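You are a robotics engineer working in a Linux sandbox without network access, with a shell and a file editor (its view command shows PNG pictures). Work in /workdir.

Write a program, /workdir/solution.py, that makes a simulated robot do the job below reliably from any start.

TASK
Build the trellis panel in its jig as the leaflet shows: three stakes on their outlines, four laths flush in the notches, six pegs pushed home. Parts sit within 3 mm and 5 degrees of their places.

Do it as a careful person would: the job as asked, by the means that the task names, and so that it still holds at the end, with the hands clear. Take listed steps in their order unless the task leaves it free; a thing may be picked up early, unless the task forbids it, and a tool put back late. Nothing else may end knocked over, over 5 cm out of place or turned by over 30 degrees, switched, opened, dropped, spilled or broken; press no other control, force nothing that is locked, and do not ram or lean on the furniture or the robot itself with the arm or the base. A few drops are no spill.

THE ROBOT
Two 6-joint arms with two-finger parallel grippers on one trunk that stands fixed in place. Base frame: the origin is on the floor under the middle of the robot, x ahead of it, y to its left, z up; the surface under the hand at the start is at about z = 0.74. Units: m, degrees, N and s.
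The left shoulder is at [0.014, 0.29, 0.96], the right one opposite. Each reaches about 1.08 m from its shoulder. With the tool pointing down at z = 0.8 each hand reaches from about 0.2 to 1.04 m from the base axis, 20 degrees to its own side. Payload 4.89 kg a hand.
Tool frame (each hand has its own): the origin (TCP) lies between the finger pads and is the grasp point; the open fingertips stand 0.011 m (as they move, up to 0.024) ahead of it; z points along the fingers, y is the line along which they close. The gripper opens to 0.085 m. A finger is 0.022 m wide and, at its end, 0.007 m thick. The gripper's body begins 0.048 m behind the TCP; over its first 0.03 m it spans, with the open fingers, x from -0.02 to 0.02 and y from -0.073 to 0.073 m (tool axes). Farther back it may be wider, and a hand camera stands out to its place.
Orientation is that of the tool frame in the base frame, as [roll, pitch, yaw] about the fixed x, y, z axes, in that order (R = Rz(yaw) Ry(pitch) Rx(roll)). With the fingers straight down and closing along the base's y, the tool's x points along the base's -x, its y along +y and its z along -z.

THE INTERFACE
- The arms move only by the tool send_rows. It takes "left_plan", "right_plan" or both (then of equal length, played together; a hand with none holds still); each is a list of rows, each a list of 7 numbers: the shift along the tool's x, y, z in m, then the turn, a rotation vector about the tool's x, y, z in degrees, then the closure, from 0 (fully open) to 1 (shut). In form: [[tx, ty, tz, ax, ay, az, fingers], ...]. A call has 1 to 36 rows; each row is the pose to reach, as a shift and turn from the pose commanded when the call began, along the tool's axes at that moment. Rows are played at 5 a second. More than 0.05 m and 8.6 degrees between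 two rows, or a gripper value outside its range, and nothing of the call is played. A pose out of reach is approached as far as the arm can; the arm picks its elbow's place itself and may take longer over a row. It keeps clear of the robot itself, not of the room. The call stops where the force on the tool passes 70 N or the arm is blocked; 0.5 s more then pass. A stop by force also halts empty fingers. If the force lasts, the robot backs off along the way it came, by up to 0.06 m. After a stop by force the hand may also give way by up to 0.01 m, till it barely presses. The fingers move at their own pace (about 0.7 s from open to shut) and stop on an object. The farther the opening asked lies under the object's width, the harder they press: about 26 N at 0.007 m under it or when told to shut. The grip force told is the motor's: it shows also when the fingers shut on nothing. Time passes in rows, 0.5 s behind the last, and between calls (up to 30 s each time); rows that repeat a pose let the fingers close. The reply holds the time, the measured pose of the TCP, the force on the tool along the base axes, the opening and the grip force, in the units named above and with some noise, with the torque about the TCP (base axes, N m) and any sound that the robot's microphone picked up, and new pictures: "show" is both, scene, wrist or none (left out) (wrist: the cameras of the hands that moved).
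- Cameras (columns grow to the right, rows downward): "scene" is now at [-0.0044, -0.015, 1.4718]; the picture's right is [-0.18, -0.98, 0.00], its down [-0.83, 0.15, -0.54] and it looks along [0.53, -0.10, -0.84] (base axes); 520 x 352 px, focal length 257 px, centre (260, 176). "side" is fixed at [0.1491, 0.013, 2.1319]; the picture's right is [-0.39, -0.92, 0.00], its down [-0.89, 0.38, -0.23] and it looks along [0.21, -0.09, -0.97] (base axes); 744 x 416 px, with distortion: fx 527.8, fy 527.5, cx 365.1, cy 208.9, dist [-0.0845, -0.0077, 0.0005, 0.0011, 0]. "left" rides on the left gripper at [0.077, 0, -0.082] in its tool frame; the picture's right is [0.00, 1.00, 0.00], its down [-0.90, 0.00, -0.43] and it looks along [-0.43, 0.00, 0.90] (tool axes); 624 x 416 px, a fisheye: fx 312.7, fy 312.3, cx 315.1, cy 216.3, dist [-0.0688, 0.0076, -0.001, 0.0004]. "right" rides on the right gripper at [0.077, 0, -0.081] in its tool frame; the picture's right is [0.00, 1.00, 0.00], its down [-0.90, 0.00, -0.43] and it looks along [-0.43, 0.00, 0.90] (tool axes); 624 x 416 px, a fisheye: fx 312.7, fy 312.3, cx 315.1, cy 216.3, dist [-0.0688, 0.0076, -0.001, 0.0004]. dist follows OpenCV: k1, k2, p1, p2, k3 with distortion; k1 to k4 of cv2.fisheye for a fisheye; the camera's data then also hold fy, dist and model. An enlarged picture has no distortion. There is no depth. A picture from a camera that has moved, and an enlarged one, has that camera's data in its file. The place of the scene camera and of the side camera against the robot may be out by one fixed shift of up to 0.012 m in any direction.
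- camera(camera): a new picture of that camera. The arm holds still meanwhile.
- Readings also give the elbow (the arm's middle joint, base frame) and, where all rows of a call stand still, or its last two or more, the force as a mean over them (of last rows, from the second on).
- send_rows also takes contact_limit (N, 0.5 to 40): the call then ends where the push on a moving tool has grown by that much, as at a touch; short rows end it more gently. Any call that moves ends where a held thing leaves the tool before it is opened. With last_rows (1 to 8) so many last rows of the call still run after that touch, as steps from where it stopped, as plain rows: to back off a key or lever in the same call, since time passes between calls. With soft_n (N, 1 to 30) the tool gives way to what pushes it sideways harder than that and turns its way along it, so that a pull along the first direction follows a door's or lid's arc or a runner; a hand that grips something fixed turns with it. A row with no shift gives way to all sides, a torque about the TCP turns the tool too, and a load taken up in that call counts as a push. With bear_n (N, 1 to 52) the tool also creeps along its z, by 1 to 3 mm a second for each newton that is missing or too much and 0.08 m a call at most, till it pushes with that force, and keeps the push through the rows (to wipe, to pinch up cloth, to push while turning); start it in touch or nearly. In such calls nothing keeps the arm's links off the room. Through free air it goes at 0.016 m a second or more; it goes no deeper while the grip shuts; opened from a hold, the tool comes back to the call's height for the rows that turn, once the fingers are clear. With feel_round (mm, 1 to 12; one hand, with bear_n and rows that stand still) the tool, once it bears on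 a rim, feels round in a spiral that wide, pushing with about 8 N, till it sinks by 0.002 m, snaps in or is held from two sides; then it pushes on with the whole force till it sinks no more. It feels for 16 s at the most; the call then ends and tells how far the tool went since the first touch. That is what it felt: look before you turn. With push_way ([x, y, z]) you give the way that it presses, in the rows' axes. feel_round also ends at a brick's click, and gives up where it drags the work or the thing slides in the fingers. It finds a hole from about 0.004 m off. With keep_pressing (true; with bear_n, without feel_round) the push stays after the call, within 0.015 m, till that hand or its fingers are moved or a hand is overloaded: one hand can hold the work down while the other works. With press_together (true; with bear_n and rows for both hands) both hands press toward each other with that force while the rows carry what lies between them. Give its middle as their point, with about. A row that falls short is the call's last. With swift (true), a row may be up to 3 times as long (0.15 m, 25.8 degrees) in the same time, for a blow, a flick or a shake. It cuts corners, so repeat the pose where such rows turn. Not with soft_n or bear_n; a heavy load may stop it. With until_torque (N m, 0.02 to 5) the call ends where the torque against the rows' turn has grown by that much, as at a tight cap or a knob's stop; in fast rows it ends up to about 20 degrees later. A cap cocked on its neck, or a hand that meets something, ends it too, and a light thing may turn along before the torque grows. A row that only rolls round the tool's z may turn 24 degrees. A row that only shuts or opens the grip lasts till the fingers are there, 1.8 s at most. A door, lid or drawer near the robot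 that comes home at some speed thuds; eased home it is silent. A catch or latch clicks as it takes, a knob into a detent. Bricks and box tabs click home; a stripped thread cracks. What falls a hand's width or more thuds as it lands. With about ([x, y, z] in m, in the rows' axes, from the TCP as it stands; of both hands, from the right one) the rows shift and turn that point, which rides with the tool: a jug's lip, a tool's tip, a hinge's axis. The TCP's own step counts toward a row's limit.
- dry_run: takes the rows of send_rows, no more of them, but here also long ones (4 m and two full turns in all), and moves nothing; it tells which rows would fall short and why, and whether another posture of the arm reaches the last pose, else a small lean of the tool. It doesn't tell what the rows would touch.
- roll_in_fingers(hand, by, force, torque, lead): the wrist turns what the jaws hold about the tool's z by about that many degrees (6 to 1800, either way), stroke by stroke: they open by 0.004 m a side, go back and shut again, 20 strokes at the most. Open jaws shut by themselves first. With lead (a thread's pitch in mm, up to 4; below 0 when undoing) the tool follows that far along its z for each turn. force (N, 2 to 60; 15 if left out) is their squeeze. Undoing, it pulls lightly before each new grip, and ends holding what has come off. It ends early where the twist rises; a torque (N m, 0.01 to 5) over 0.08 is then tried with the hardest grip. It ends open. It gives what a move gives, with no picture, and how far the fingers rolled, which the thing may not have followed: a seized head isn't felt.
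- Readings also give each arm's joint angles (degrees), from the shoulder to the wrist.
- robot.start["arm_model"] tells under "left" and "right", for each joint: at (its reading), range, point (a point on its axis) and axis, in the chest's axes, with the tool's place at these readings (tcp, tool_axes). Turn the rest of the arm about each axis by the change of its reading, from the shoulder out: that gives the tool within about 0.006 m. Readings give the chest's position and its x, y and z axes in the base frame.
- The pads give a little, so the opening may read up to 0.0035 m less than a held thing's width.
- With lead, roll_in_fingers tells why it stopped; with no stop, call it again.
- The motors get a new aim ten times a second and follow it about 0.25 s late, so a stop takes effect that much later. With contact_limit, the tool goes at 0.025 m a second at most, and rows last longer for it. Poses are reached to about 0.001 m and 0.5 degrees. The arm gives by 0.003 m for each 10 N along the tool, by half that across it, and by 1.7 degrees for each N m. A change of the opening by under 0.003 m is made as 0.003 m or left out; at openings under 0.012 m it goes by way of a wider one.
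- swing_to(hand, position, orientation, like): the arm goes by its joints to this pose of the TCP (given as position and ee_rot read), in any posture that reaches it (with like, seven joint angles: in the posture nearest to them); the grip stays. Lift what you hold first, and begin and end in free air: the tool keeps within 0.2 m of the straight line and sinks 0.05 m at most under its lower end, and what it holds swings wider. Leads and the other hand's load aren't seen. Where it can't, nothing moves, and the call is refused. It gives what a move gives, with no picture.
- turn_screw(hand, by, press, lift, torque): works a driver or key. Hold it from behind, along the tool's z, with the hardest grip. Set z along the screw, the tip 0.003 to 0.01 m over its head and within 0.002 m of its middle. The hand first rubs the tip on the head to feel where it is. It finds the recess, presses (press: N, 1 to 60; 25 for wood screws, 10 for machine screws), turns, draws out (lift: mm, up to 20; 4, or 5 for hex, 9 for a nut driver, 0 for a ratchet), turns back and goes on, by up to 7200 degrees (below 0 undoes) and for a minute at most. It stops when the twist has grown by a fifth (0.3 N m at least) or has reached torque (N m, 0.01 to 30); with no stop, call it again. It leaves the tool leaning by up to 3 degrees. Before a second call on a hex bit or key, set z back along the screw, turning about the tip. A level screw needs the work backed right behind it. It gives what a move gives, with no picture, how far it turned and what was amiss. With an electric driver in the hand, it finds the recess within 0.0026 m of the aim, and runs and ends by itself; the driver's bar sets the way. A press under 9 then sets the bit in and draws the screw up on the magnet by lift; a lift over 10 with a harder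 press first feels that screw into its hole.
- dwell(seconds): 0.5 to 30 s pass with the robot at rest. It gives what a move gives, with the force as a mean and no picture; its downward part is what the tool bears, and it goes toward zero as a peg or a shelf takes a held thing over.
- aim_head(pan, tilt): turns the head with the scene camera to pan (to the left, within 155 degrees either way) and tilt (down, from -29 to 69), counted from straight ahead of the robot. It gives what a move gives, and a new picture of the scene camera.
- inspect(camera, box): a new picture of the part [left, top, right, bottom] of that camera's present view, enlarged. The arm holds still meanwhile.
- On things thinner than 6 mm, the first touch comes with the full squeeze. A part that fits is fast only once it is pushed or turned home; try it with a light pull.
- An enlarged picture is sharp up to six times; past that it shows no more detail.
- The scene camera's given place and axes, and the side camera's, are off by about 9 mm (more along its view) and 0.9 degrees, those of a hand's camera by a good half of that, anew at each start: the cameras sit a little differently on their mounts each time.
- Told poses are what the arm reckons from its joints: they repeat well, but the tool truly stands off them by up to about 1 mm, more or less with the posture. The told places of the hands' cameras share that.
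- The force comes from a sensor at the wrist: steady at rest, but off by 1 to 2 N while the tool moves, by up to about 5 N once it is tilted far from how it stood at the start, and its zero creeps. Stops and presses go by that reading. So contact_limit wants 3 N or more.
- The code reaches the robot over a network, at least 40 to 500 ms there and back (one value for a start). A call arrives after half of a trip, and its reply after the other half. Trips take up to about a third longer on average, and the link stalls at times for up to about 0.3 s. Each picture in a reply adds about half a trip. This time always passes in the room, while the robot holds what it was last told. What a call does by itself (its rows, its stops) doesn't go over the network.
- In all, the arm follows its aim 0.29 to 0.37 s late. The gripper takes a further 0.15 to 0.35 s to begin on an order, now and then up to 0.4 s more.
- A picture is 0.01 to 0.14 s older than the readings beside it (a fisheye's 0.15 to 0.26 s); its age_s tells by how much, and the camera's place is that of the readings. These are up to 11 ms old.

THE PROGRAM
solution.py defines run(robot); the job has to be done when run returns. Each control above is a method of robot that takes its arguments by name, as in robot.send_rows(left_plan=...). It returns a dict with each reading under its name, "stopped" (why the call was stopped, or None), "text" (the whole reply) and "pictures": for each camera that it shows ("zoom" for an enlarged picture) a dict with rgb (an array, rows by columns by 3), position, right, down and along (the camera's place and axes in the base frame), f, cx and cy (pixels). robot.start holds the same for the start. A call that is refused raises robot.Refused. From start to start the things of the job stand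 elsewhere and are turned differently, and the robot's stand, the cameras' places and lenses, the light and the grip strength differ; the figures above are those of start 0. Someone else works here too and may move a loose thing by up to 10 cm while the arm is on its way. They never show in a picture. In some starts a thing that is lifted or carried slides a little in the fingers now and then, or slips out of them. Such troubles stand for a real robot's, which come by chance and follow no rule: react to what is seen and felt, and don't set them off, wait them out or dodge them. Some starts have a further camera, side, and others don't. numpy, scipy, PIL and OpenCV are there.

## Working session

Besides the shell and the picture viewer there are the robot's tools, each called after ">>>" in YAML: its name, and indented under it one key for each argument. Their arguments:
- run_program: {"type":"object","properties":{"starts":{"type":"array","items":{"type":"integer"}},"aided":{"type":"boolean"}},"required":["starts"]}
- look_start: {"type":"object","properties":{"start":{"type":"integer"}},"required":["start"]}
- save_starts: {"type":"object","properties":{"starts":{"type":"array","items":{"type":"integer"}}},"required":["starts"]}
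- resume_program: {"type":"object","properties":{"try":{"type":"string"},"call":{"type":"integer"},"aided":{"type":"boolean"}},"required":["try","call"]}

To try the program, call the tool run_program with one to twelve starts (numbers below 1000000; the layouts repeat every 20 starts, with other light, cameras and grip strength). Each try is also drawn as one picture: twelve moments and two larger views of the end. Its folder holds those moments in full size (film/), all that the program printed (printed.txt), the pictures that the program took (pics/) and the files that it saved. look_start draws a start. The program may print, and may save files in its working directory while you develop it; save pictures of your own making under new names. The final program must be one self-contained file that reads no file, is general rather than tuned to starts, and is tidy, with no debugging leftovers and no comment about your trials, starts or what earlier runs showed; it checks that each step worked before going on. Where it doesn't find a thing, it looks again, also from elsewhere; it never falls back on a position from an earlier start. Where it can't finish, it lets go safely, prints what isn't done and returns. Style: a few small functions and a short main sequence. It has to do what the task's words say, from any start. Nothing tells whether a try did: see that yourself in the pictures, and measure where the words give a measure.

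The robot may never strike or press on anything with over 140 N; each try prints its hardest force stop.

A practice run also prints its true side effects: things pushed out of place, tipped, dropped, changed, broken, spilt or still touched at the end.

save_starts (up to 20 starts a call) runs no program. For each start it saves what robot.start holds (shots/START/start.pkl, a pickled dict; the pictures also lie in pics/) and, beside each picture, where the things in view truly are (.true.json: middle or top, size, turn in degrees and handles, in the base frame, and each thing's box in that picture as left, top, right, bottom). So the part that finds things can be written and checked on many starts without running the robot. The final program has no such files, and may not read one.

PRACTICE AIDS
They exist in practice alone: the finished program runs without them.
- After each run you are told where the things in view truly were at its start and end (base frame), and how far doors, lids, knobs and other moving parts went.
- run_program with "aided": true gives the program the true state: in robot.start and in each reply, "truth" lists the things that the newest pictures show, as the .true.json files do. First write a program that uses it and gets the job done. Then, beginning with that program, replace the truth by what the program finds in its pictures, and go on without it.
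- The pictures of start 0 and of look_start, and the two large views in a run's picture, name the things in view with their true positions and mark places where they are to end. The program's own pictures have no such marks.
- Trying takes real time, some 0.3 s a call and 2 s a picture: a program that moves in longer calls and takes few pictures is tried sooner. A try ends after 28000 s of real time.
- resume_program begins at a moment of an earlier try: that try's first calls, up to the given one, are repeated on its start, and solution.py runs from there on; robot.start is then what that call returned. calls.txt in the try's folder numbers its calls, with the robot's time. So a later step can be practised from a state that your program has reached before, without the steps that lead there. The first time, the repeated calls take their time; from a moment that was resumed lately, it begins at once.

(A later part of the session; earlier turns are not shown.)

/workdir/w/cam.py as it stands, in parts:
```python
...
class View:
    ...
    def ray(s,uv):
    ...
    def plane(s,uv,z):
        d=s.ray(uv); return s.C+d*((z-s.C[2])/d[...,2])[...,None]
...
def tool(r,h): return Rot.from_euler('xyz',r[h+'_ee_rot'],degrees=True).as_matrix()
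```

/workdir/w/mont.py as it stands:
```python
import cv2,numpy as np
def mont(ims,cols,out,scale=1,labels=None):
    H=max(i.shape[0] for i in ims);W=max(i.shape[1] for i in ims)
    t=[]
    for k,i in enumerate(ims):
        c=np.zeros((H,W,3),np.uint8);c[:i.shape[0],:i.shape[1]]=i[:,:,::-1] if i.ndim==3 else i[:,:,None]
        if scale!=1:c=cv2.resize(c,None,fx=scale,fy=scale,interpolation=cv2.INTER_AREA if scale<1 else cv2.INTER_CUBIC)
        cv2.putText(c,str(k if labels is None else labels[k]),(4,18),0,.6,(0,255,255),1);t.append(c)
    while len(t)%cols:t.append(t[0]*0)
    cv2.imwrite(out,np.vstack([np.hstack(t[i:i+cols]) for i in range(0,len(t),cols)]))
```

View /workdir/w/a.png

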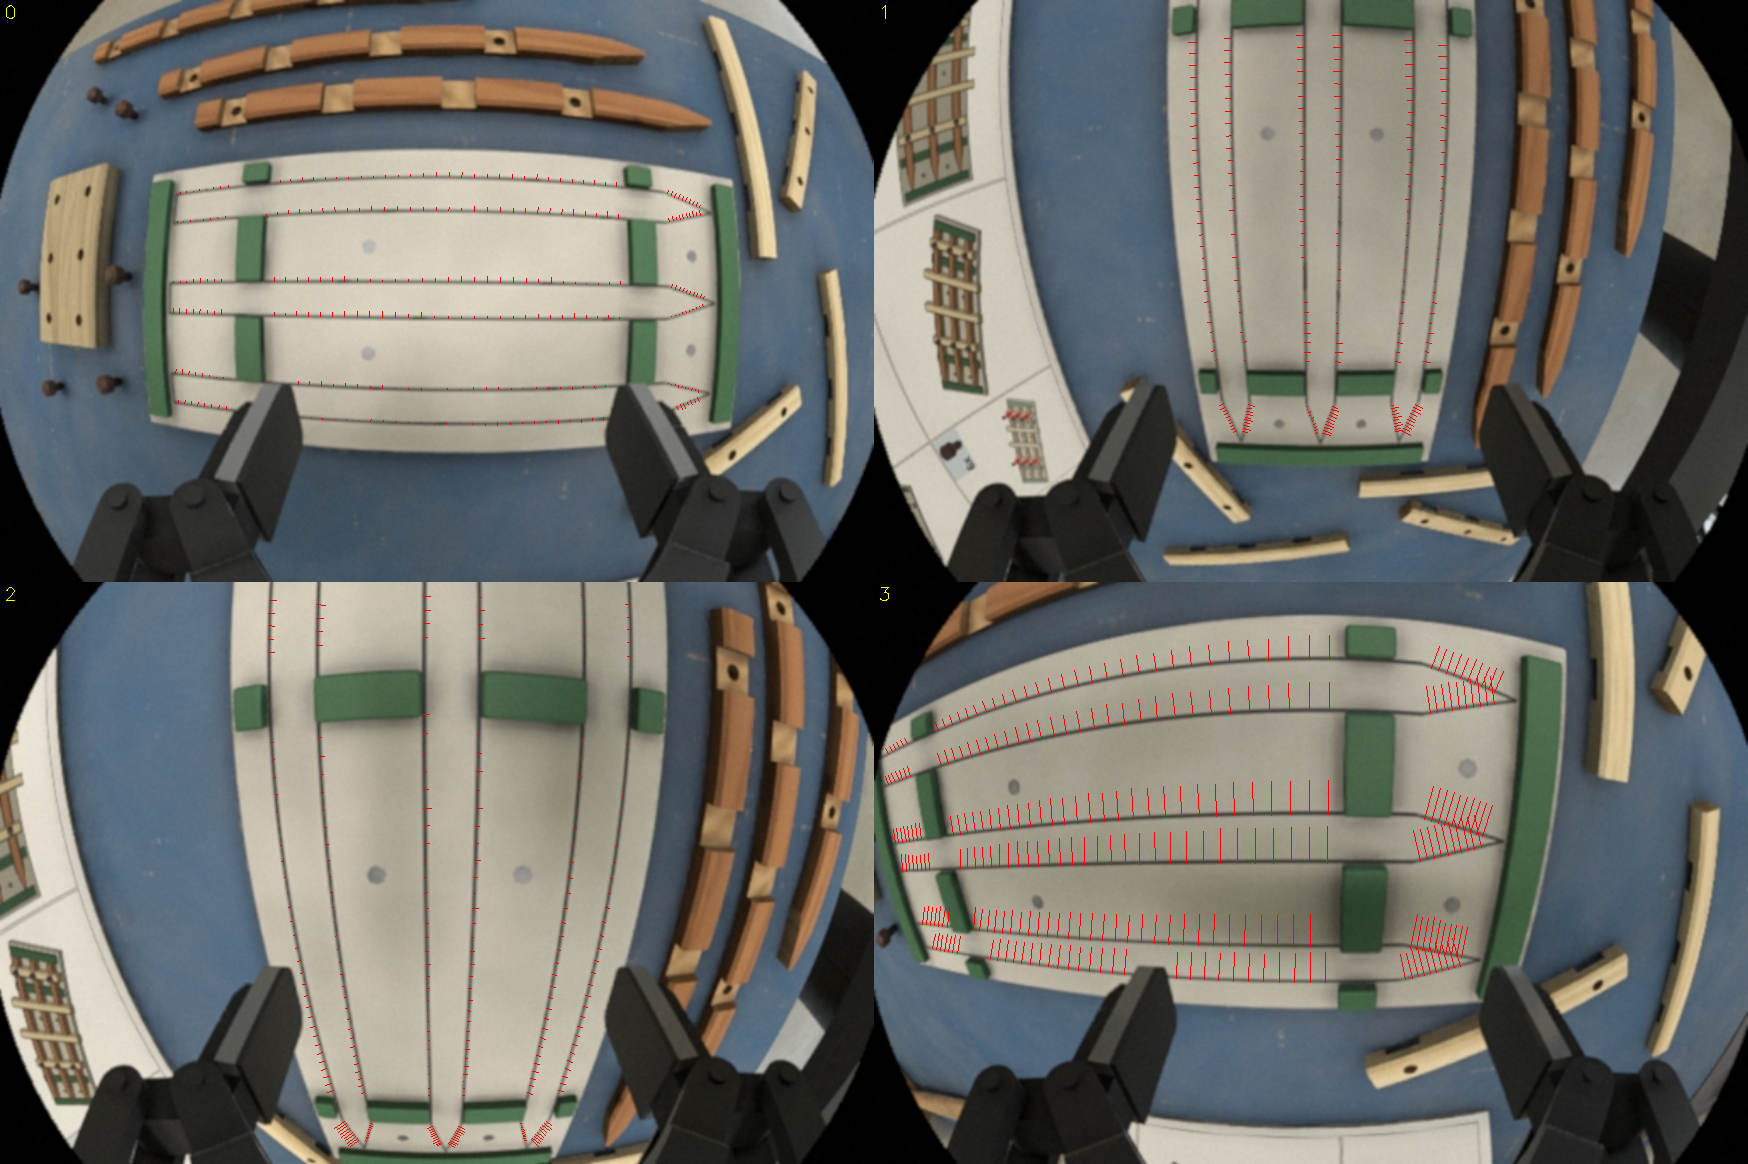

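```bash
cd /workdir/w; cat > meas.py <<'E'
import pickle,numpy as np,sys
from cam import *
from mont import *
np.set_printoptions(precision=2,suppress=True,linewidth=170)
P=pickle.load(open('../runs/004_start0/P.pkl','rb')); x=np.load('x.npy')
a=np.radians(25.55); M=np.array([[0,1,0],[-np.cos(a),0,-np.sin(a)],[-np.sin(a),0,np.cos(a)]]).T
V={}
ax=lambda p:np.column_stack([p['right'],p['down'],p['along']])
for i,(n,r) in enumerate(P[:28]):
    if 'right' in r['pictures']: f=r['pictures']['right']; T=tool(r,'right'); pos=r['right_position']; p=dict(f)
    else: p=dict(r['pictures']['zoom'])
    A=T@M@ax(f).T@ax(p); p['right'],p['down'],p['along']=A.T; p['position']=pos+T@[.077,0,-.082]
    V[i]=View(p,T,x[9:])
c,s=np.cos(x[3]),np.sin(x[3]); J=np.array([[c,-s,0],[s,c,0],[0,0,1]])
def m(i,pts,z,jig=True):
    W=V[i].plane(pts,z); print(i,z,*(((W-[x[0],x[1],.752])@J if jig else W)[:,:2]*1000))
    return W
if __name__=='__main__':
  print('blunt line, stop base, plate corner'); m(11,[(339,272),(348,435),(600,272),(600,435),(313,200),(338,600),(127,121)],.7524)
  m(11,[(162,164),(300,164),(204,620)],.7604)
  print('block'); m(12,[(1000-624,214),(870-624,205),(1040-624,212),(700-624,220),(700-624,435)],.7524); m(12,[(885-624,42),(1076-624,42),(1067-624,182),(950-624,431)],.7604)
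  print('tip'); m(14,[(1577-1248,339),(1248-1248,250),(0,423),(1600-1248,170),(1562-1248,620),(1398-1248,591),(1811-1248,84)],.7524)
  m(15,[(515,804-624),(515,1051-624),(280,799-624),(378,795-624)],.7524);m(15,[(280,1058-624),(174,1080-624),(386,1080-624)],.7604)
  print('stake'); m(17,[(856-624,817-624),(861-624,1041-624),(929-624,929-624),(1021-624,929-624),(975-624,883-624),(975-624,975-624)],.748,0); m(17,[(823-624,851-624),(829-624,1029-624),(1072-624,853-624),(1076-624,1030-624)],.756,0)
  m(18,[(1801-1248,921-624),(1800-1248,958-624),(1543-1248,868-624),(1540-1248,1009-624)],.756,0); m(18,[(1420-1248,842-624),(1420-1248,1027-624)],.7535,0)
  m(21,[(761-624,262),(768-624,413),(954-624,264),(955-624,415),(1157-624,265),(1155-624,416)],.756,0); m(21,[(958-624,244),(959-624,435),(1152-624,245),(1148-624,436),(1018-624,342),(1092-624,342)],.748,0)
  m(22,[(1510-1248,279),(1492-1248,425),(1706-1248,281),(1683-1248,427)],.756,0); m(22,[(1665-1248,263),(1637-1248,445)],.748,0)
  print('peg')
  v=V[24]
  for uv in [(390,843),(345,913),(423,920),(300,945),(437,965),(275,1030),(420,1040),(298,1060),(384,1066),(345,1093),(350,988),(349,880),(426,885),(375,912)]:
      d=v.ray([uv[0],uv[1]-624]); print(uv, (v.plane([uv[0],uv[1]-624],.768)*1000), np.degrees(np.arccos(-d[2]/np.linalg.norm(d))).round(1))
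  print(v.C)
E
python3 meas.py
```

```text
blunt line, stop base, plate corner
11 0.7524 [-178.79   69.84] [-178.86   50.  ] [-144.27   69.91] [-144.13   50.07] [-181.63   78.1 ] [-181.69   28.15] [-204.72   86.8 ]
11 0.7604 [-197.68   78.89] [-180.9    78.93] [-198.13   25.35]
block
12 0.7524 [-108.91   70.54] [-122.08   71.32] [-104.89   70.73] [-139.2    69.95] [-138.85   49.93]
12 0.7604 [-122.76   81.98] [-105.14   82.01] [-104.89   70.69] [-114.43   48.99]
tip
14 0.7524 [179.64  59.54] [140.03  69.28] [140.3  49.8] [180.61  77.89] [180.85  25.77] [159.67  29.41] [203.68  86.77]
15 0.7524 [139.75  69.68] [140.02  49.71] [119.9   70.03] [128.18  70.36]
15 0.7604 [120.2   48.86] [111.32  47.08] [128.99  47.12]
stake
17 0.748 [410.51 -63.72] [430.55 -63.79] [420.43 -57.49] [420.39 -49.33] [416.3  -53.33] [424.53 -53.49]
17 0.756 [412.87 -63.79] [427.93 -63.7 ] [412.92 -43.  ] [427.9  -42.87]
18 0.756 [418.06  51.72] [422.   51.8] [412.6   24.34] [427.62  24.48]
18 0.7535 [410.09  11.81] [430.14  12.25]
21 0.756 [ 413.46 -308.63] [ 428.39 -308.62] [ 413.44 -289.05] [ 428.38 -289.07] [ 413.32 -268.47] [ 428.25 -268.18]
21 0.748 [ 410.87 -289.2 ] [ 430.87 -289.24] [ 410.75 -268.46] [ 430.75 -268.26] [ 420.87 -282.73] [ 420.79 -274.67]
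22 0.756 [ 413.04 -214.47] [ 428.16 -214.28] [ 413.02 -193.7 ] [ 428.15 -193.42]
22 0.748 [ 410.6  -193.64] [ 430.56 -193.38]
peg
(390, 843) [ 373.12 -381.5   768.  ] 43.8
(345, 913) [ 381.69 -386.57  768.  ] 45.7
(423, 920) [ 382.47 -379.58  768.  ] 45.4
(300, 945) [ 385.77 -391.21  768.  ] 46.6
(437, 965) [ 388.17 -378.9   768.  ] 46.4
(275, 1030) [ 396.94 -395.1   768.  ] 48.6
(420, 1040) [ 398.12 -381.54  768.  ] 48.1
(298, 1060) [ 401.   -393.48  768.  ] 49.2
(384, 1066) [ 401.72 -385.37  768.  ] 48.9
(345, 1093) [ 405.54 -389.58  768.  ] 49.7
(350, 988) [ 391.26 -387.31  768.  ] 47.3
(349, 880) [ 377.62 -385.7   768.  ] 44.9
(426, 885) [ 378.14 -378.85  768.  ] 44.6
(375, 912) [ 381.53 -383.83  768.  ] 45.5
[ 0.23 -0.34  0.92]
```

```bash
cd /workdir; cat > solution.py <<'E'
import numpy as np, cv2, pickle
from scipy.spatial.transform import Rotation as Rot
DOWN=np.diag([-1.,1,-1])
def rz(a): return Rot.from_euler('z',a,degrees=True).as_matrix()
def down(yaw,pitch=0.): return rz(yaw)@DOWN@Rot.from_euler('y',pitch,degrees=True).as_matrix()
class Hand:
    def __init__(s,robot,h):
        s.robot=robot; s.h=h; s.take(robot.start); s.g=0.
    def take(s,r):
        s.r=r; s.p=np.array(r[s.h+'_position']); s.R=Rot.from_euler('xyz',r[s.h+'_ee_rot'],degrees=True).as_matrix()
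    def go(s,p,R,hold=2,**kw):
        y0,y1=[np.degrees(np.arctan2(-M[0,1],M[1,1])) for M in(s.R,R)]
        T0=rz(-y0)@s.R; w=Rot.from_matrix(T0.T@rz(-y1)@R).as_rotvec()
        n=int(max(1,np.ceil(np.linalg.norm(p-s.p)/.04),np.ceil((abs(y1-y0)+np.degrees(np.linalg.norm(w)))/7.5)))
        rows=[[*(s.R.T@(p-s.p)*k/n),*Rot.from_matrix(s.R.T@rz(y0+(y1-y0)*k/n)@T0@Rot.from_rotvec(w*k/n).as_matrix()).as_rotvec(degrees=True),s.g] for k in range(1,n+1)]
        rows+=[rows[-1]]*hold
        s.take(s.robot.send_rows(**{s.h+'_plan':[[float(x) for x in r] for r in rows]},**kw))
        e=(s.p-p)*1000; a=Rot.from_matrix(R.T@s.R).magnitude()*57.3
        if s.r['stopped'] or np.linalg.norm(e)>3: print('off',s.h,p.round(3),s.r['stopped'],e.round(1),round(a,2))
        return s.r
    def look(s,c,yaw,pitch,hold=3):
        R=down(yaw,pitch); return s.go(np.array(c)-R@[.077,0,-.082],R,hold,show='wrist')
def run(robot):
    L=Hand(robot,'left'); R=Hand(robot,'right'); P=[]
    def keep(n,h,r): P.append((n,h.h,r))
    T={}
    def truth(r):
        for t in r['truth']: T[t['name'],tuple(np.round(t['centre'],2))]=t
    truth(robot.start)
    keep('top',L,r:=L.look([.52,.3,1.22],0,10)); truth(r)
    keep('top',R,r:=R.look([.52,-.3,1.22],0,10)); truth(r)
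    of=lambda n:[t for t in T.values() if n in t['name']]
    J=np.array(of('holder')[0]['centre'])*[1,1,0]+[.033,.302,0]
    if abs(of('holder')[0]['yaw']+90)>1: J=np.array([.548,.01,0])
    for H,sg in((L,1),(R,-1)):
        for dx,dy,z,yaw,pitch in [(-.12,.3,1.08,0,10),(.08,.3,1.08,0,10),(-.12,0,1.08,0,10),(-.04,0,1.0,0,10),(0,.13,.93,-90,0),(-.06,-.1,.92,0,0),(-.06,.1,.92,0,0),(0,-.13,.93,90,0)]:
            keep('jig' if z<1.05 else 'survey',H,H.look(J+[dx,dy*(sg if z>1.05 else 1),z],yaw,pitch))
        H.go(J+[-.08,0,.95],down(0))
        for t in (of('lath') if H is L else of('peg')):
            if t['name']=='peg holder':continue
            c=np.array(t['centre'])
            if H is L:
                yaw=(t['yaw']+90)%180-90
                keep('lath',H,H.look(c+rz(yaw)@[-.05,0,.21],yaw,0))
            else:
                keep('peg',H,H.look(c+[-.077,0,.17],0,0))
        H.go(np.array([.5,sg*.55,1.1]),down(0))
    pickle.dump((list(T.values()),P),open('P.pkl','wb'))
E
```

```text
(no output)
```

>>> run_program:
  starts: [0,1,2,3,4,5,6,7,8,9]
  aided: true

```text
start 0: the program ran to its end; ended at 97 s after 32 calls; force stops 0; side effects: none; picture: runs/005_start0/film.png
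truly, at the start (base frame, m): notched stake middle [0.318, -0.296, 0.748], turned -93.0 degrees; notched stake middle [0.377, -0.177, 0.748], turned -88.0 degrees; notched stake middle [0.42, -0.13, 0.748], turned -90.0 degrees; drilled lath middle [0.655, 0.068, 0.748], turned 115.0 degrees; long lath middle [0.409, 0.095, 0.748], turned 0.0 degrees; long lath middle [0.62, 0.218, 0.748], turned -163.0 degrees; drilled lath middle [0.396, 0.178, 0.748], turned -30.0 degrees; wooden peg middle [0.538, -0.52, 0.754], turned 171.0 degrees; wooden peg middle [0.626, -0.476, 0.754], turned 158.0 degrees; wooden peg middle [0.612, -0.385, 0.754], turned 80.0 degrees; wooden peg middle [0.371, -0.442, 0.754], turned 69.0 degrees; wooden peg middle [0.399, -0.39, 0.754], turned 31.0 degrees; wooden peg middle [0.532, -0.37, 0.754], turned -31.0 degrees; leaflet middle [0.858, -0.119, 0.873], turned -88.0 degrees; peg holder middle [0.515, -0.44, 0.751], turned -90.0 degrees; masking tape middle [0.87, 0.31, 0.752], turned -90.0 degrees
truly, at the end (base frame, m): notched stake middle [0.318, -0.296, 0.748], turned -93.0 degrees; notched stake middle [0.377, -0.177, 0.748], turned -88.0 degrees; notched stake middle [0.42, -0.13, 0.748], turned -90.0 degrees; drilled lath middle [0.655, 0.068, 0.748], turned 115.0 degrees; long lath middle [0.409, 0.095, 0.748], turned 0.0 degrees; long lath middle [0.62, 0.218, 0.748], turned -163.0 degrees; drilled lath middle [0.396, 0.178, 0.748], turned -30.0 degrees; wooden peg middle [0.538, -0.52, 0.754], turned 171.0 degrees; wooden peg middle [0.626, -0.476, 0.754], turned 158.0 degrees; wooden peg middle [0.612, -0.385, 0.754], turned 80.0 degrees; wooden peg middle [0.371, -0.442, 0.754], turned 69.0 degrees; wooden peg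 middle [0.399, -0.39, 0.754], turned 31.0 degrees; wooden peg middle [0.532, -0.37, 0.754], turned -31.0 degrees; grooved post middle [0.432, 0.735, 0.811], turned 90.0 degrees; peg holder middle [0.515, -0.44, 0.751], turned -90.0 degrees; short side board middle [0.565, 0.696, 0.77], turned 0.0 degrees
off left [ 0.565 -0.238  0.838] None [-3.2 29.   1.7] 17.1

start 1: the program ran to its end; ended at 92 s after 32 calls; force stops 0; side effects: none; picture: runs/005_start1/film.png
truly, at the start (base frame, m): notched stake middle [0.476, -0.024, 0.748], turned -90.0 degrees; notched stake middle [0.519, 0.055, 0.748], turned -91.0 degrees; notched stake middle [0.57, -0.002, 0.748], turned -89.0 degrees; drilled lath middle [0.646, 0.261, 0.748], turned 0.0 degrees; long lath middle [0.663, 0.207, 0.748], turned -1.0 degrees; long lath middle [0.632, 0.322, 0.748], turned 5.0 degrees; drilled lath middle [0.638, 0.445, 0.748], turned -83.0 degrees; wooden peg middle [0.524, -0.345, 0.754], turned 81.0 degrees; wooden peg middle [0.454, -0.258, 0.754], turned 140.0 degrees; wooden peg middle [0.517, -0.196, 0.754], turned 116.0 degrees; wooden peg middle [0.571, -0.28, 0.754], turned 89.0 degrees; wooden peg middle [0.804, -0.127, 0.754], turned 89.0 degrees; wooden peg middle [0.874, -0.259, 0.754], turned 88.0 degrees; peg holder middle [0.665, -0.34, 0.751], turned -90.0 degrees
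truly, at the end (base frame, m): notched stake middle [0.476, -0.024, 0.748], turned -90.0 degrees; notched stake middle [0.519, 0.055, 0.748], turned -91.0 degrees; notched stake middle [0.57, -0.002, 0.748], turned -89.0 degrees; drilled lath middle [0.646, 0.261, 0.748], turned 0.0 degrees; long lath middle [0.663, 0.207, 0.748], turned -1.0 degrees; long lath middle [0.632, 0.322, 0.748], turned 5.0 degrees; drilled lath middle [0.638, 0.445, 0.748], turned -83.0 degrees; wooden peg middle [0.524, -0.345, 0.754], turned 81.0 degrees; wooden peg middle [0.454, -0.258, 0.754], turned 140.0 degrees; wooden peg middle [0.517, -0.196, 0.754], turned 116.0 degrees; wooden peg middle [0.571, -0.28, 0.754], turned 89.0 degrees; wooden peg middle [0.804, -0.127, 0.754], turned 89.0 degrees; wooden peg middle [0.874, -0.259, 0.754], turned 88.0 degrees; grooved post middle [0.508, 0.835, 0.811], turned 0.0 degrees; grooved post middle [0.582, 0.835, 0.811], turned 90.0 degrees; peg holder middle [0.665, -0.34, 0.751], turned -90.0 degrees

start 2: the program ran to its end; ended at 94 s after 32 calls; force stops 0; side effects: none; picture: runs/005_start2/film.png
truly, at the start (base frame, m): notched stake middle [0.373, 0.036, 0.748], turned 92.0 degrees; notched stake middle [0.426, 0.038, 0.748], turned -87.0 degrees; notched stake middle [0.47, 0.02, 0.748], turned -90.0 degrees; drilled lath middle [0.433, 0.358, 0.748], turned -172.0 degrees; long lath middle [0.522, 0.272, 0.748], turned -2.0 degrees; long lath middle [0.647, 0.427, 0.748], turned 176.0 degrees; drilled lath middle [0.662, 0.359, 0.748], turned 169.0 degrees; wooden peg middle [0.374, -0.31, 0.754], turned -132.0 degrees; wooden peg middle [0.449, -0.275, 0.754], turned -129.0 degrees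; wooden peg middle [0.46, -0.391, 0.754], turned 82.0 degrees; wooden peg middle [0.466, -0.204, 0.754], turned 138.0 degrees; wooden peg middle [0.67, -0.268, 0.754], turned -91.0 degrees; wooden peg middle [0.418, -0.184, 0.754], turned 109.0 degrees; peg holder middle [0.565, -0.29, 0.751], turned -90.0 degrees; leaflet middle [0.841, 0.059, 0.873], turned -94.0 degrees; masking tape middle [0.92, 0.46, 0.752], turned -90.0 degrees
truly, at the end (base frame, m): notched stake middle [0.373, 0.036, 0.748], turned 92.0 degrees; notched stake middle [0.426, 0.038, 0.748], turned -87.0 degrees; notched stake middle [0.47, 0.02, 0.748], turned -90.0 degrees; drilled lath middle [0.433, 0.358, 0.748], turned -172.0 degrees; long lath middle [0.522, 0.272, 0.748], turned -2.0 degrees; long lath middle [0.647, 0.427, 0.748], turned 176.0 degrees; drilled lath middle [0.662, 0.359, 0.748], turned 169.0 degrees; wooden peg middle [0.374, -0.31, 0.754], turned -132.0 degrees; wooden peg middle [0.449, -0.275, 0.754], turned -129.0 degrees; wooden peg middle [0.46, -0.391, 0.754], turned 82.0 degrees; wooden peg middle [0.466, -0.204, 0.754], turned 138.0 degrees; wooden peg middle [0.67, -0.268, 0.754], turned -91.0 degrees; wooden peg middle [0.418, -0.184, 0.754], turned 109.0 degrees; peg holder middle [0.565, -0.29, 0.751], turned -90.0 degrees; grooved post middle [0.482, 0.885, 0.811], turned 90.0 degrees

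start 3: the program ran to its end; ended at 93 s after 32 calls; force stops 0; side effects: none; picture: runs/005_start3/film.png
truly, at the start (base frame, m): notched stake middle [0.428, 0.096, 0.748], turned -89.0 degrees; notched stake middle [0.467, 0.12, 0.748], turned -90.0 degrees; notched stake middle [0.517, 0.078, 0.748], turned -89.0 degrees; drilled lath middle [0.618, 0.361, 0.748], turned 10.0 degrees; long lath middle [0.61, 0.3, 0.748], turned 178.0 degrees; long lath middle [0.697, 0.428, 0.748], turned 7.0 degrees; drilled lath middle [0.527, 0.535, 0.748], turned -22.0 degrees; wooden peg middle [0.526, -0.33, 0.754], turned 1.0 degrees; wooden peg middle [0.744, -0.006, 0.754], turned 119.0 degrees; wooden peg middle [0.804, -0.18, 0.754], turned -104.0 degrees; wooden peg middle [0.73, -0.175, 0.754], turned 72.0 degrees; wooden peg middle [0.744, -0.327, 0.754], turned -100.0 degrees; wooden peg middle [0.81, -0.132, 0.754], turned -95.0 degrees; peg holder middle [0.615, -0.24, 0.751], turned -90.0 degrees; leaflet middle [0.929, 0.126, 0.873], turned -86.0 degrees
truly, at the end (base frame, m): notched stake middle [0.428, 0.096, 0.748], turned -89.0 degrees; notched stake middle [0.467, 0.12, 0.748], turned -90.0 degrees; notched stake middle [0.517, 0.078, 0.748], turned -89.0 degrees; drilled lath middle [0.618, 0.361, 0.748], turned 10.0 degrees; long lath middle [0.61, 0.3, 0.748], turned 178.0 degrees; long lath middle [0.697, 0.428, 0.748], turned 7.0 degrees; drilled lath middle [0.527, 0.535, 0.748], turned -22.0 degrees; wooden peg middle [0.526, -0.33, 0.754], turned 1.0 degrees; wooden peg middle [0.744, -0.006, 0.754], turned 119.0 degrees; wooden peg middle [0.804, -0.18, 0.754], turned -104.0 degrees; wooden peg middle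 [0.73, -0.175, 0.754], turned 72.0 degrees; wooden peg middle [0.744, -0.327, 0.754], turned -100.0 degrees; wooden peg middle [0.81, -0.132, 0.754], turned -95.0 degrees

start 4: the program ran to its end; ended at 98 s after 32 calls; force stops 0; side effects: none; picture: runs/005_start4/film.png
truly, at the start (base frame, m): notched stake middle [0.482, -0.111, 0.748], turned -90.0 degrees; notched stake middle [0.52, -0.09, 0.748], turned -90.0 degrees; notched stake middle [0.569, -0.134, 0.748], turned -86.0 degrees; drilled lath middle [0.668, 0.161, 0.748], turned -169.0 degrees; long lath middle [0.513, 0.247, 0.748], turned -74.0 degrees; long lath middle [0.751, 0.271, 0.748], turned -8.0 degrees; drilled lath middle [0.695, 0.393, 0.748], turned 166.0 degrees; wooden peg middle [0.457, -0.376, 0.754], turned -165.0 degrees; wooden peg middle [0.491, -0.377, 0.754], turned -134.0 degrees; wooden peg middle [0.772, -0.454, 0.754], turned -115.0 degrees; wooden peg middle [0.638, -0.507, 0.754], turned 138.0 degrees; wooden peg middle [0.533, -0.353, 0.754], turned 16.0 degrees; wooden peg middle [0.603, -0.482, 0.754], turned -75.0 degrees; peg holder middle [0.665, -0.39, 0.751], turned -90.0 degrees
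truly, at the end (base frame, m): notched stake middle [0.482, -0.111, 0.748], turned -90.0 degrees; notched stake middle [0.52, -0.09, 0.748], turned -90.0 degrees; notched stake middle [0.569, -0.134, 0.748], turned -86.0 degrees; drilled lath middle [0.668, 0.161, 0.748], turned -169.0 degrees; long lath middle [0.513, 0.247, 0.748], turned -74.0 degrees; long lath middle [0.751, 0.271, 0.748], turned -8.0 degrees; drilled lath middle [0.695, 0.393, 0.748], turned 166.0 degrees; wooden peg middle [0.457, -0.376, 0.754], turned -165.0 degrees; wooden peg middle [0.491, -0.377, 0.754], turned -134.0 degrees; wooden peg middle [0.772, -0.454, 0.754], turned -115.0 degrees; wooden peg middle [0.638, -0.507, 0.754], turned 138.0 degrees; wooden peg middle [0.533, -0.353, 0.754], turned 16.0 degrees; wooden peg middle [0.603, -0.482, 0.754], turned -75.0 degrees; grooved post middle [0.508, 0.785, 0.811], turned 0.0 degrees; grooved post middle [0.582, 0.785, 0.811], turned 90.0 degrees; peg holder middle [0.665, -0.39, 0.751], turned -90.0 degrees

start 5: the program ran to its end; ended at 92 s after 32 calls; force stops 0; side effects: none; picture: runs/005_start5/film.png
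truly, at the start (base frame, m): notched stake middle [0.464, -0.14, 0.748], turned -95.0 degrees; notched stake middle [0.549, -0.187, 0.748], turned -88.0 degrees; notched stake middle [0.599, -0.134, 0.748], turned -90.0 degrees; drilled lath middle [0.653, 0.152, 0.748], turned 3.0 degrees; long lath middle [0.583, 0.079, 0.748], turned 3.0 degrees; long lath middle [0.789, 0.221, 0.748], turned 6.0 degrees; drilled lath middle [0.545, 0.283, 0.748], turned 41.0 degrees; wooden peg middle [0.636, -0.354, 0.754], turned -164.0 degrees; wooden peg middle [0.782, -0.504, 0.754], turned 102.0 degrees; wooden peg middle [0.761, -0.351, 0.754], turned 49.0 degrees; wooden peg middle [0.832, -0.132, 0.754], turned 43.0 degrees; wooden peg middle [0.522, -0.433, 0.754], turned 11.0 degrees; wooden peg middle [0.62, -0.562, 0.754], turned 148.0 degrees; peg holder middle [0.665, -0.44, 0.751], turned -90.0 degrees
truly, at the end (base frame, m): notched stake middle [0.464, -0.14, 0.748], turned -95.0 degrees; notched stake middle [0.549, -0.187, 0.748], turned -88.0 degrees; notched stake middle [0.599, -0.134, 0.748], turned -90.0 degrees; drilled lath middle [0.653, 0.152, 0.748], turned 3.0 degrees; long lath middle [0.583, 0.079, 0.748], turned 3.0 degrees; long lath middle [0.789, 0.221, 0.748], turned 6.0 degrees; drilled lath middle [0.545, 0.283, 0.748], turned 41.0 degrees; wooden peg middle [0.636, -0.354, 0.754], turned -164.0 degrees; wooden peg middle [0.782, -0.504, 0.754], turned 102.0 degrees; wooden peg middle [0.761, -0.351, 0.754], turned 49.0 degrees; wooden peg middle [0.832, -0.132, 0.754], turned 43.0 degrees; wooden peg middle [0.522, -0.433, 0.754], turned 11.0 degrees; wooden peg middle [0.62, -0.562, 0.754], turned 148.0 degrees; grooved post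 middle [0.508, 0.735, 0.811], turned 0.0 degrees; grooved post middle [0.582, 0.735, 0.811], turned 90.0 degrees; peg holder middle [0.665, -0.44, 0.751], turned -90.0 degrees
off left [ 0.715 -0.238  0.838] None [-2.7 11.1 -0.8] 5.82

start 6: the program ran to its end; ended at 103 s after 32 calls; force stops 0; side effects: none; picture: runs/005_start6/film.png
truly, at the start (base frame, m): notched stake middle [0.433, 0.076, 0.748], turned 91.0 degrees; notched stake middle [0.505, -0.107, 0.748], turned -86.0 degrees; notched stake middle [0.57, -0.03, 0.748], turned -90.0 degrees; drilled lath middle [0.656, 0.287, 0.748], turned 6.0 degrees; long lath middle [0.66, 0.209, 0.748], turned 10.0 degrees; long lath middle [0.754, 0.411, 0.748], turned -12.0 degrees; drilled lath middle [0.521, 0.3, 0.748], turned 89.0 degrees; wooden peg middle [0.544, -0.364, 0.754], turned 97.0 degrees; wooden peg middle [0.712, -0.291, 0.761], turned -160.0 degrees; wooden peg middle [0.832, -0.387, 0.754], turned -108.0 degrees; wooden peg middle [0.791, -0.294, 0.754], turned -130.0 degrees; wooden peg middle [0.855, -0.302, 0.754], turned -65.0 degrees; wooden peg middle [0.605, -0.159, 0.754], turned -58.0 degrees; peg holder middle [0.665, -0.34, 0.751], turned -90.0 degrees; leaflet middle [0.925, 0.071, 0.873], turned -87.0 degrees
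truly, at the end (base frame, m): notched stake middle [0.433, 0.076, 0.748], turned 91.0 degrees; notched stake middle [0.505, -0.107, 0.748], turned -86.0 degrees; notched stake middle [0.57, -0.03, 0.748], turned -90.0 degrees; drilled lath middle [0.656, 0.287, 0.748], turned 6.0 degrees; long lath middle [0.66, 0.209, 0.748], turned 10.0 degrees; long lath middle [0.754, 0.411, 0.748], turned -12.0 degrees; drilled lath middle [0.521, 0.3, 0.748], turned 89.0 degrees; wooden peg middle [0.544, -0.364, 0.754], turned 97.0 degrees; wooden peg middle [0.712, -0.291, 0.761], turned -160.0 degrees; wooden peg middle [0.832, -0.387, 0.754], turned -108.0 degrees; wooden peg middle [0.605, -0.159, 0.754], turned -58.0 degrees; grooved post middle [0.508, 0.835, 0.811], turned 0.0 degrees; grooved post middle [0.582, 0.835, 0.811], turned 90.0 degrees; peg holder middle [0.665, -0.34, 0.751], turned -90.0 degrees
off right [ 0.5  -0.55  1.1 ] None [ 2.6 -0.1  1.7] 0.45

start 7: the program ran to its end; ended at 103 s after 32 calls; force stops 0; side effects: none; picture: runs/005_start7/film.png
truly, at the start (base frame, m): notched stake middle [0.421, -0.132, 0.748], turned -93.0 degrees; notched stake middle [0.49, -0.058, 0.748], turned -90.0 degrees; notched stake middle [0.773, -0.338, 0.748], turned 89.0 degrees; drilled lath middle [0.637, 0.428, 0.748], turned -46.0 degrees; long lath middle [0.645, 0.164, 0.748], turned 5.0 degrees; long lath middle [0.628, 0.276, 0.748], turned -13.0 degrees; drilled lath middle [0.605, 0.21, 0.748], turned 180.0 degrees; wooden peg middle [0.451, -0.498, 0.754], turned -158.0 degrees; wooden peg middle [0.556, -0.046, 0.754], turned 136.0 degrees; wooden peg middle [0.557, -0.156, 0.754], turned 15.0 degrees; wooden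 peg middle [0.504, -0.374, 0.754], turned 121.0 degrees; wooden peg middle [0.501, -0.307, 0.754], turned -90.0 degrees; wooden peg middle [0.46, -0.372, 0.754], turned -92.0 degrees; peg holder middle [0.615, -0.39, 0.751], turned -90.0 degrees; leaflet middle [0.916, -0.075, 0.873], turned -86.0 degrees; masking tape middle [0.97, 0.36, 0.752], turned -90.0 degrees
truly, at the end (base frame, m): notched stake middle [0.421, -0.132, 0.748], turned -93.0 degrees; notched stake middle [0.49, -0.058, 0.748], turned -90.0 degrees; notched stake middle [0.773, -0.338, 0.748], turned 89.0 degrees; drilled lath middle [0.637, 0.428, 0.748], turned -46.0 degrees; long lath middle [0.645, 0.164, 0.748], turned 5.0 degrees; long lath middle [0.628, 0.276, 0.748], turned -13.0 degrees; drilled lath middle [0.605, 0.21, 0.748], turned 180.0 degrees; wooden peg middle [0.451, -0.498, 0.754], turned -158.0 degrees; wooden peg middle [0.556, -0.046, 0.754], turned 136.0 degrees; wooden peg middle [0.557, -0.156, 0.754], turned 15.0 degrees; wooden peg middle [0.504, -0.374, 0.754], turned 121.0 degrees; wooden peg middle [0.501, -0.307, 0.754], turned -90.0 degrees; wooden peg middle [0.46, -0.372, 0.754], turned -92.0 degrees; grooved post middle [0.532, 0.785, 0.811], turned 90.0 degrees; grooved post middle [0.458, 0.785, 0.811], turned 0.0 degrees; peg holder middle [0.615, -0.39, 0.751], turned -90.0 degrees

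start 8: the program ran to its end; ended at 94 s after 32 calls; force stops 0; side effects: none; picture: runs/005_start8/film.png
truly, at the start (base frame, m): notched stake middle [0.411, -0.036, 0.748], turned -89.0 degrees; notched stake middle [0.463, -0.003, 0.748], turned -90.0 degrees; notched stake middle [0.509, -0.076, 0.748], turned -92.0 degrees; drilled lath middle [0.609, 0.443, 0.748], turned 175.0 degrees; long lath middle [0.607, 0.194, 0.748], turned -1.0 degrees; long lath middle [0.492, 0.274, 0.748], turned -8.0 degrees; drilled lath middle [0.758, 0.345, 0.748], turned -141.0 degrees; wooden peg middle [0.674, -0.444, 0.754], turned -157.0 degrees; wooden peg middle [0.455, -0.278, 0.754], turned 12.0 degrees; wooden peg middle [0.749, -0.237, 0.754], turned 35.0 degrees; wooden peg middle [0.556, -0.195, 0.754], turned -154.0 degrees; wooden peg middle [0.82, -0.255, 0.754], turned -115.0 degrees; wooden peg middle [0.723, -0.293, 0.754], turned -115.0 degrees; peg holder middle [0.615, -0.34, 0.751], turned -90.0 degrees
truly, at the end (base frame, m): notched stake middle [0.411, -0.036, 0.748], turned -89.0 degrees; notched stake middle [0.463, -0.003, 0.748], turned -90.0 degrees; notched stake middle [0.509, -0.076, 0.748], turned -92.0 degrees; drilled lath middle [0.609, 0.443, 0.748], turned 175.0 degrees; long lath middle [0.607, 0.194, 0.748], turned -1.0 degrees; long lath middle [0.492, 0.274, 0.748], turned -8.0 degrees; drilled lath middle [0.758, 0.345, 0.748], turned -141.0 degrees; wooden peg middle [0.674, -0.444, 0.754], turned -157.0 degrees; wooden peg middle [0.455, -0.278, 0.754], turned 12.0 degrees; wooden peg middle [0.749, -0.237, 0.754], turned 35.0 degrees; wooden peg middle [0.556, -0.195, 0.754], turned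 -154.0 degrees; wooden peg middle [0.82, -0.255, 0.754], turned -115.0 degrees; wooden peg middle [0.723, -0.293, 0.754], turned -115.0 degrees; grooved post middle [0.532, 0.835, 0.811], turned 90.0 degrees; grooved post middle [0.458, 0.835, 0.811], turned 0.0 degrees; peg holder middle [0.615, -0.34, 0.751], turned -90.0 degrees

start 9: the program ran to its end; ended at 94 s after 32 calls; force stops 0; side effects: none; picture: runs/005_start9/film.png
truly, at the start (base frame, m): notched stake middle [0.357, 0.014, 0.748], turned -93.0 degrees; notched stake middle [0.409, -0.059, 0.748], turned -88.0 degrees; notched stake middle [0.463, -0.03, 0.748], turned -94.0 degrees; drilled lath middle [0.587, 0.414, 0.748], turned -13.0 degrees; long lath middle [0.603, 0.197, 0.748], turned 18.0 degrees; long lath middle [0.57, 0.268, 0.748], turned 0.0 degrees; drilled lath middle [0.593, 0.354, 0.748], turned -2.0 degrees; wooden peg middle [0.707, -0.416, 0.754], turned -87.0 degrees; wooden peg middle [0.693, -0.248, 0.754], turned -177.0 degrees; wooden peg middle [0.351, -0.238, 0.754], turned 19.0 degrees; wooden peg middle [0.755, -0.474, 0.754], turned 54.0 degrees; wooden peg middle [0.805, -0.329, 0.754], turned -44.0 degrees; wooden peg middle [0.416, -0.385, 0.754], turned -42.0 degrees; masking tape middle [0.92, 0.36, 0.752], turned -90.0 degrees; leaflet middle [0.878, -0.065, 0.873], turned -87.0 degrees; peg holder middle [0.565, -0.39, 0.751], turned -90.0 degrees
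truly, at the end (base frame, m): notched stake middle [0.357, 0.014, 0.748], turned -93.0 degrees; notched stake middle [0.409, -0.059, 0.748], turned -88.0 degrees; notched stake middle [0.463, -0.03, 0.748], turned -94.0 degrees; drilled lath middle [0.587, 0.414, 0.748], turned -13.0 degrees; long lath middle [0.603, 0.197, 0.748], turned 18.0 degrees; long lath middle [0.57, 0.268, 0.748], turned 0.0 degrees; drilled lath middle [0.593, 0.354, 0.748], turned -2.0 degrees; wooden peg middle [0.707, -0.416, 0.754], turned -87.0 degrees; wooden peg middle [0.693, -0.248, 0.754], turned -177.0 degrees; wooden peg middle [0.351, -0.238, 0.754], turned 19.0 degrees; wooden peg middle [0.755, -0.474, 0.754], turned 54.0 degrees; wooden peg middle [0.805, -0.329, 0.754], turned -44.0 degrees; wooden peg middle [0.416, -0.385, 0.754], turned -42.0 degrees; grooved post middle [0.482, 0.785, 0.811], turned 90.0 degrees; grooved post middle [0.408, 0.785, 0.811], turned 0.0 degrees; peg holder middle [0.565, -0.39, 0.751], turned -90.0 degrees
```

```bash
cd /workdir; sed -i "s/^    for H,sg in((L,1),(R,-1)):/    R.go(np.array([.45,-.6,1.1]),down(0))\n    for H,sg in((L,1),(R,-1)):/" solution.py
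```

```text
(no output)
```

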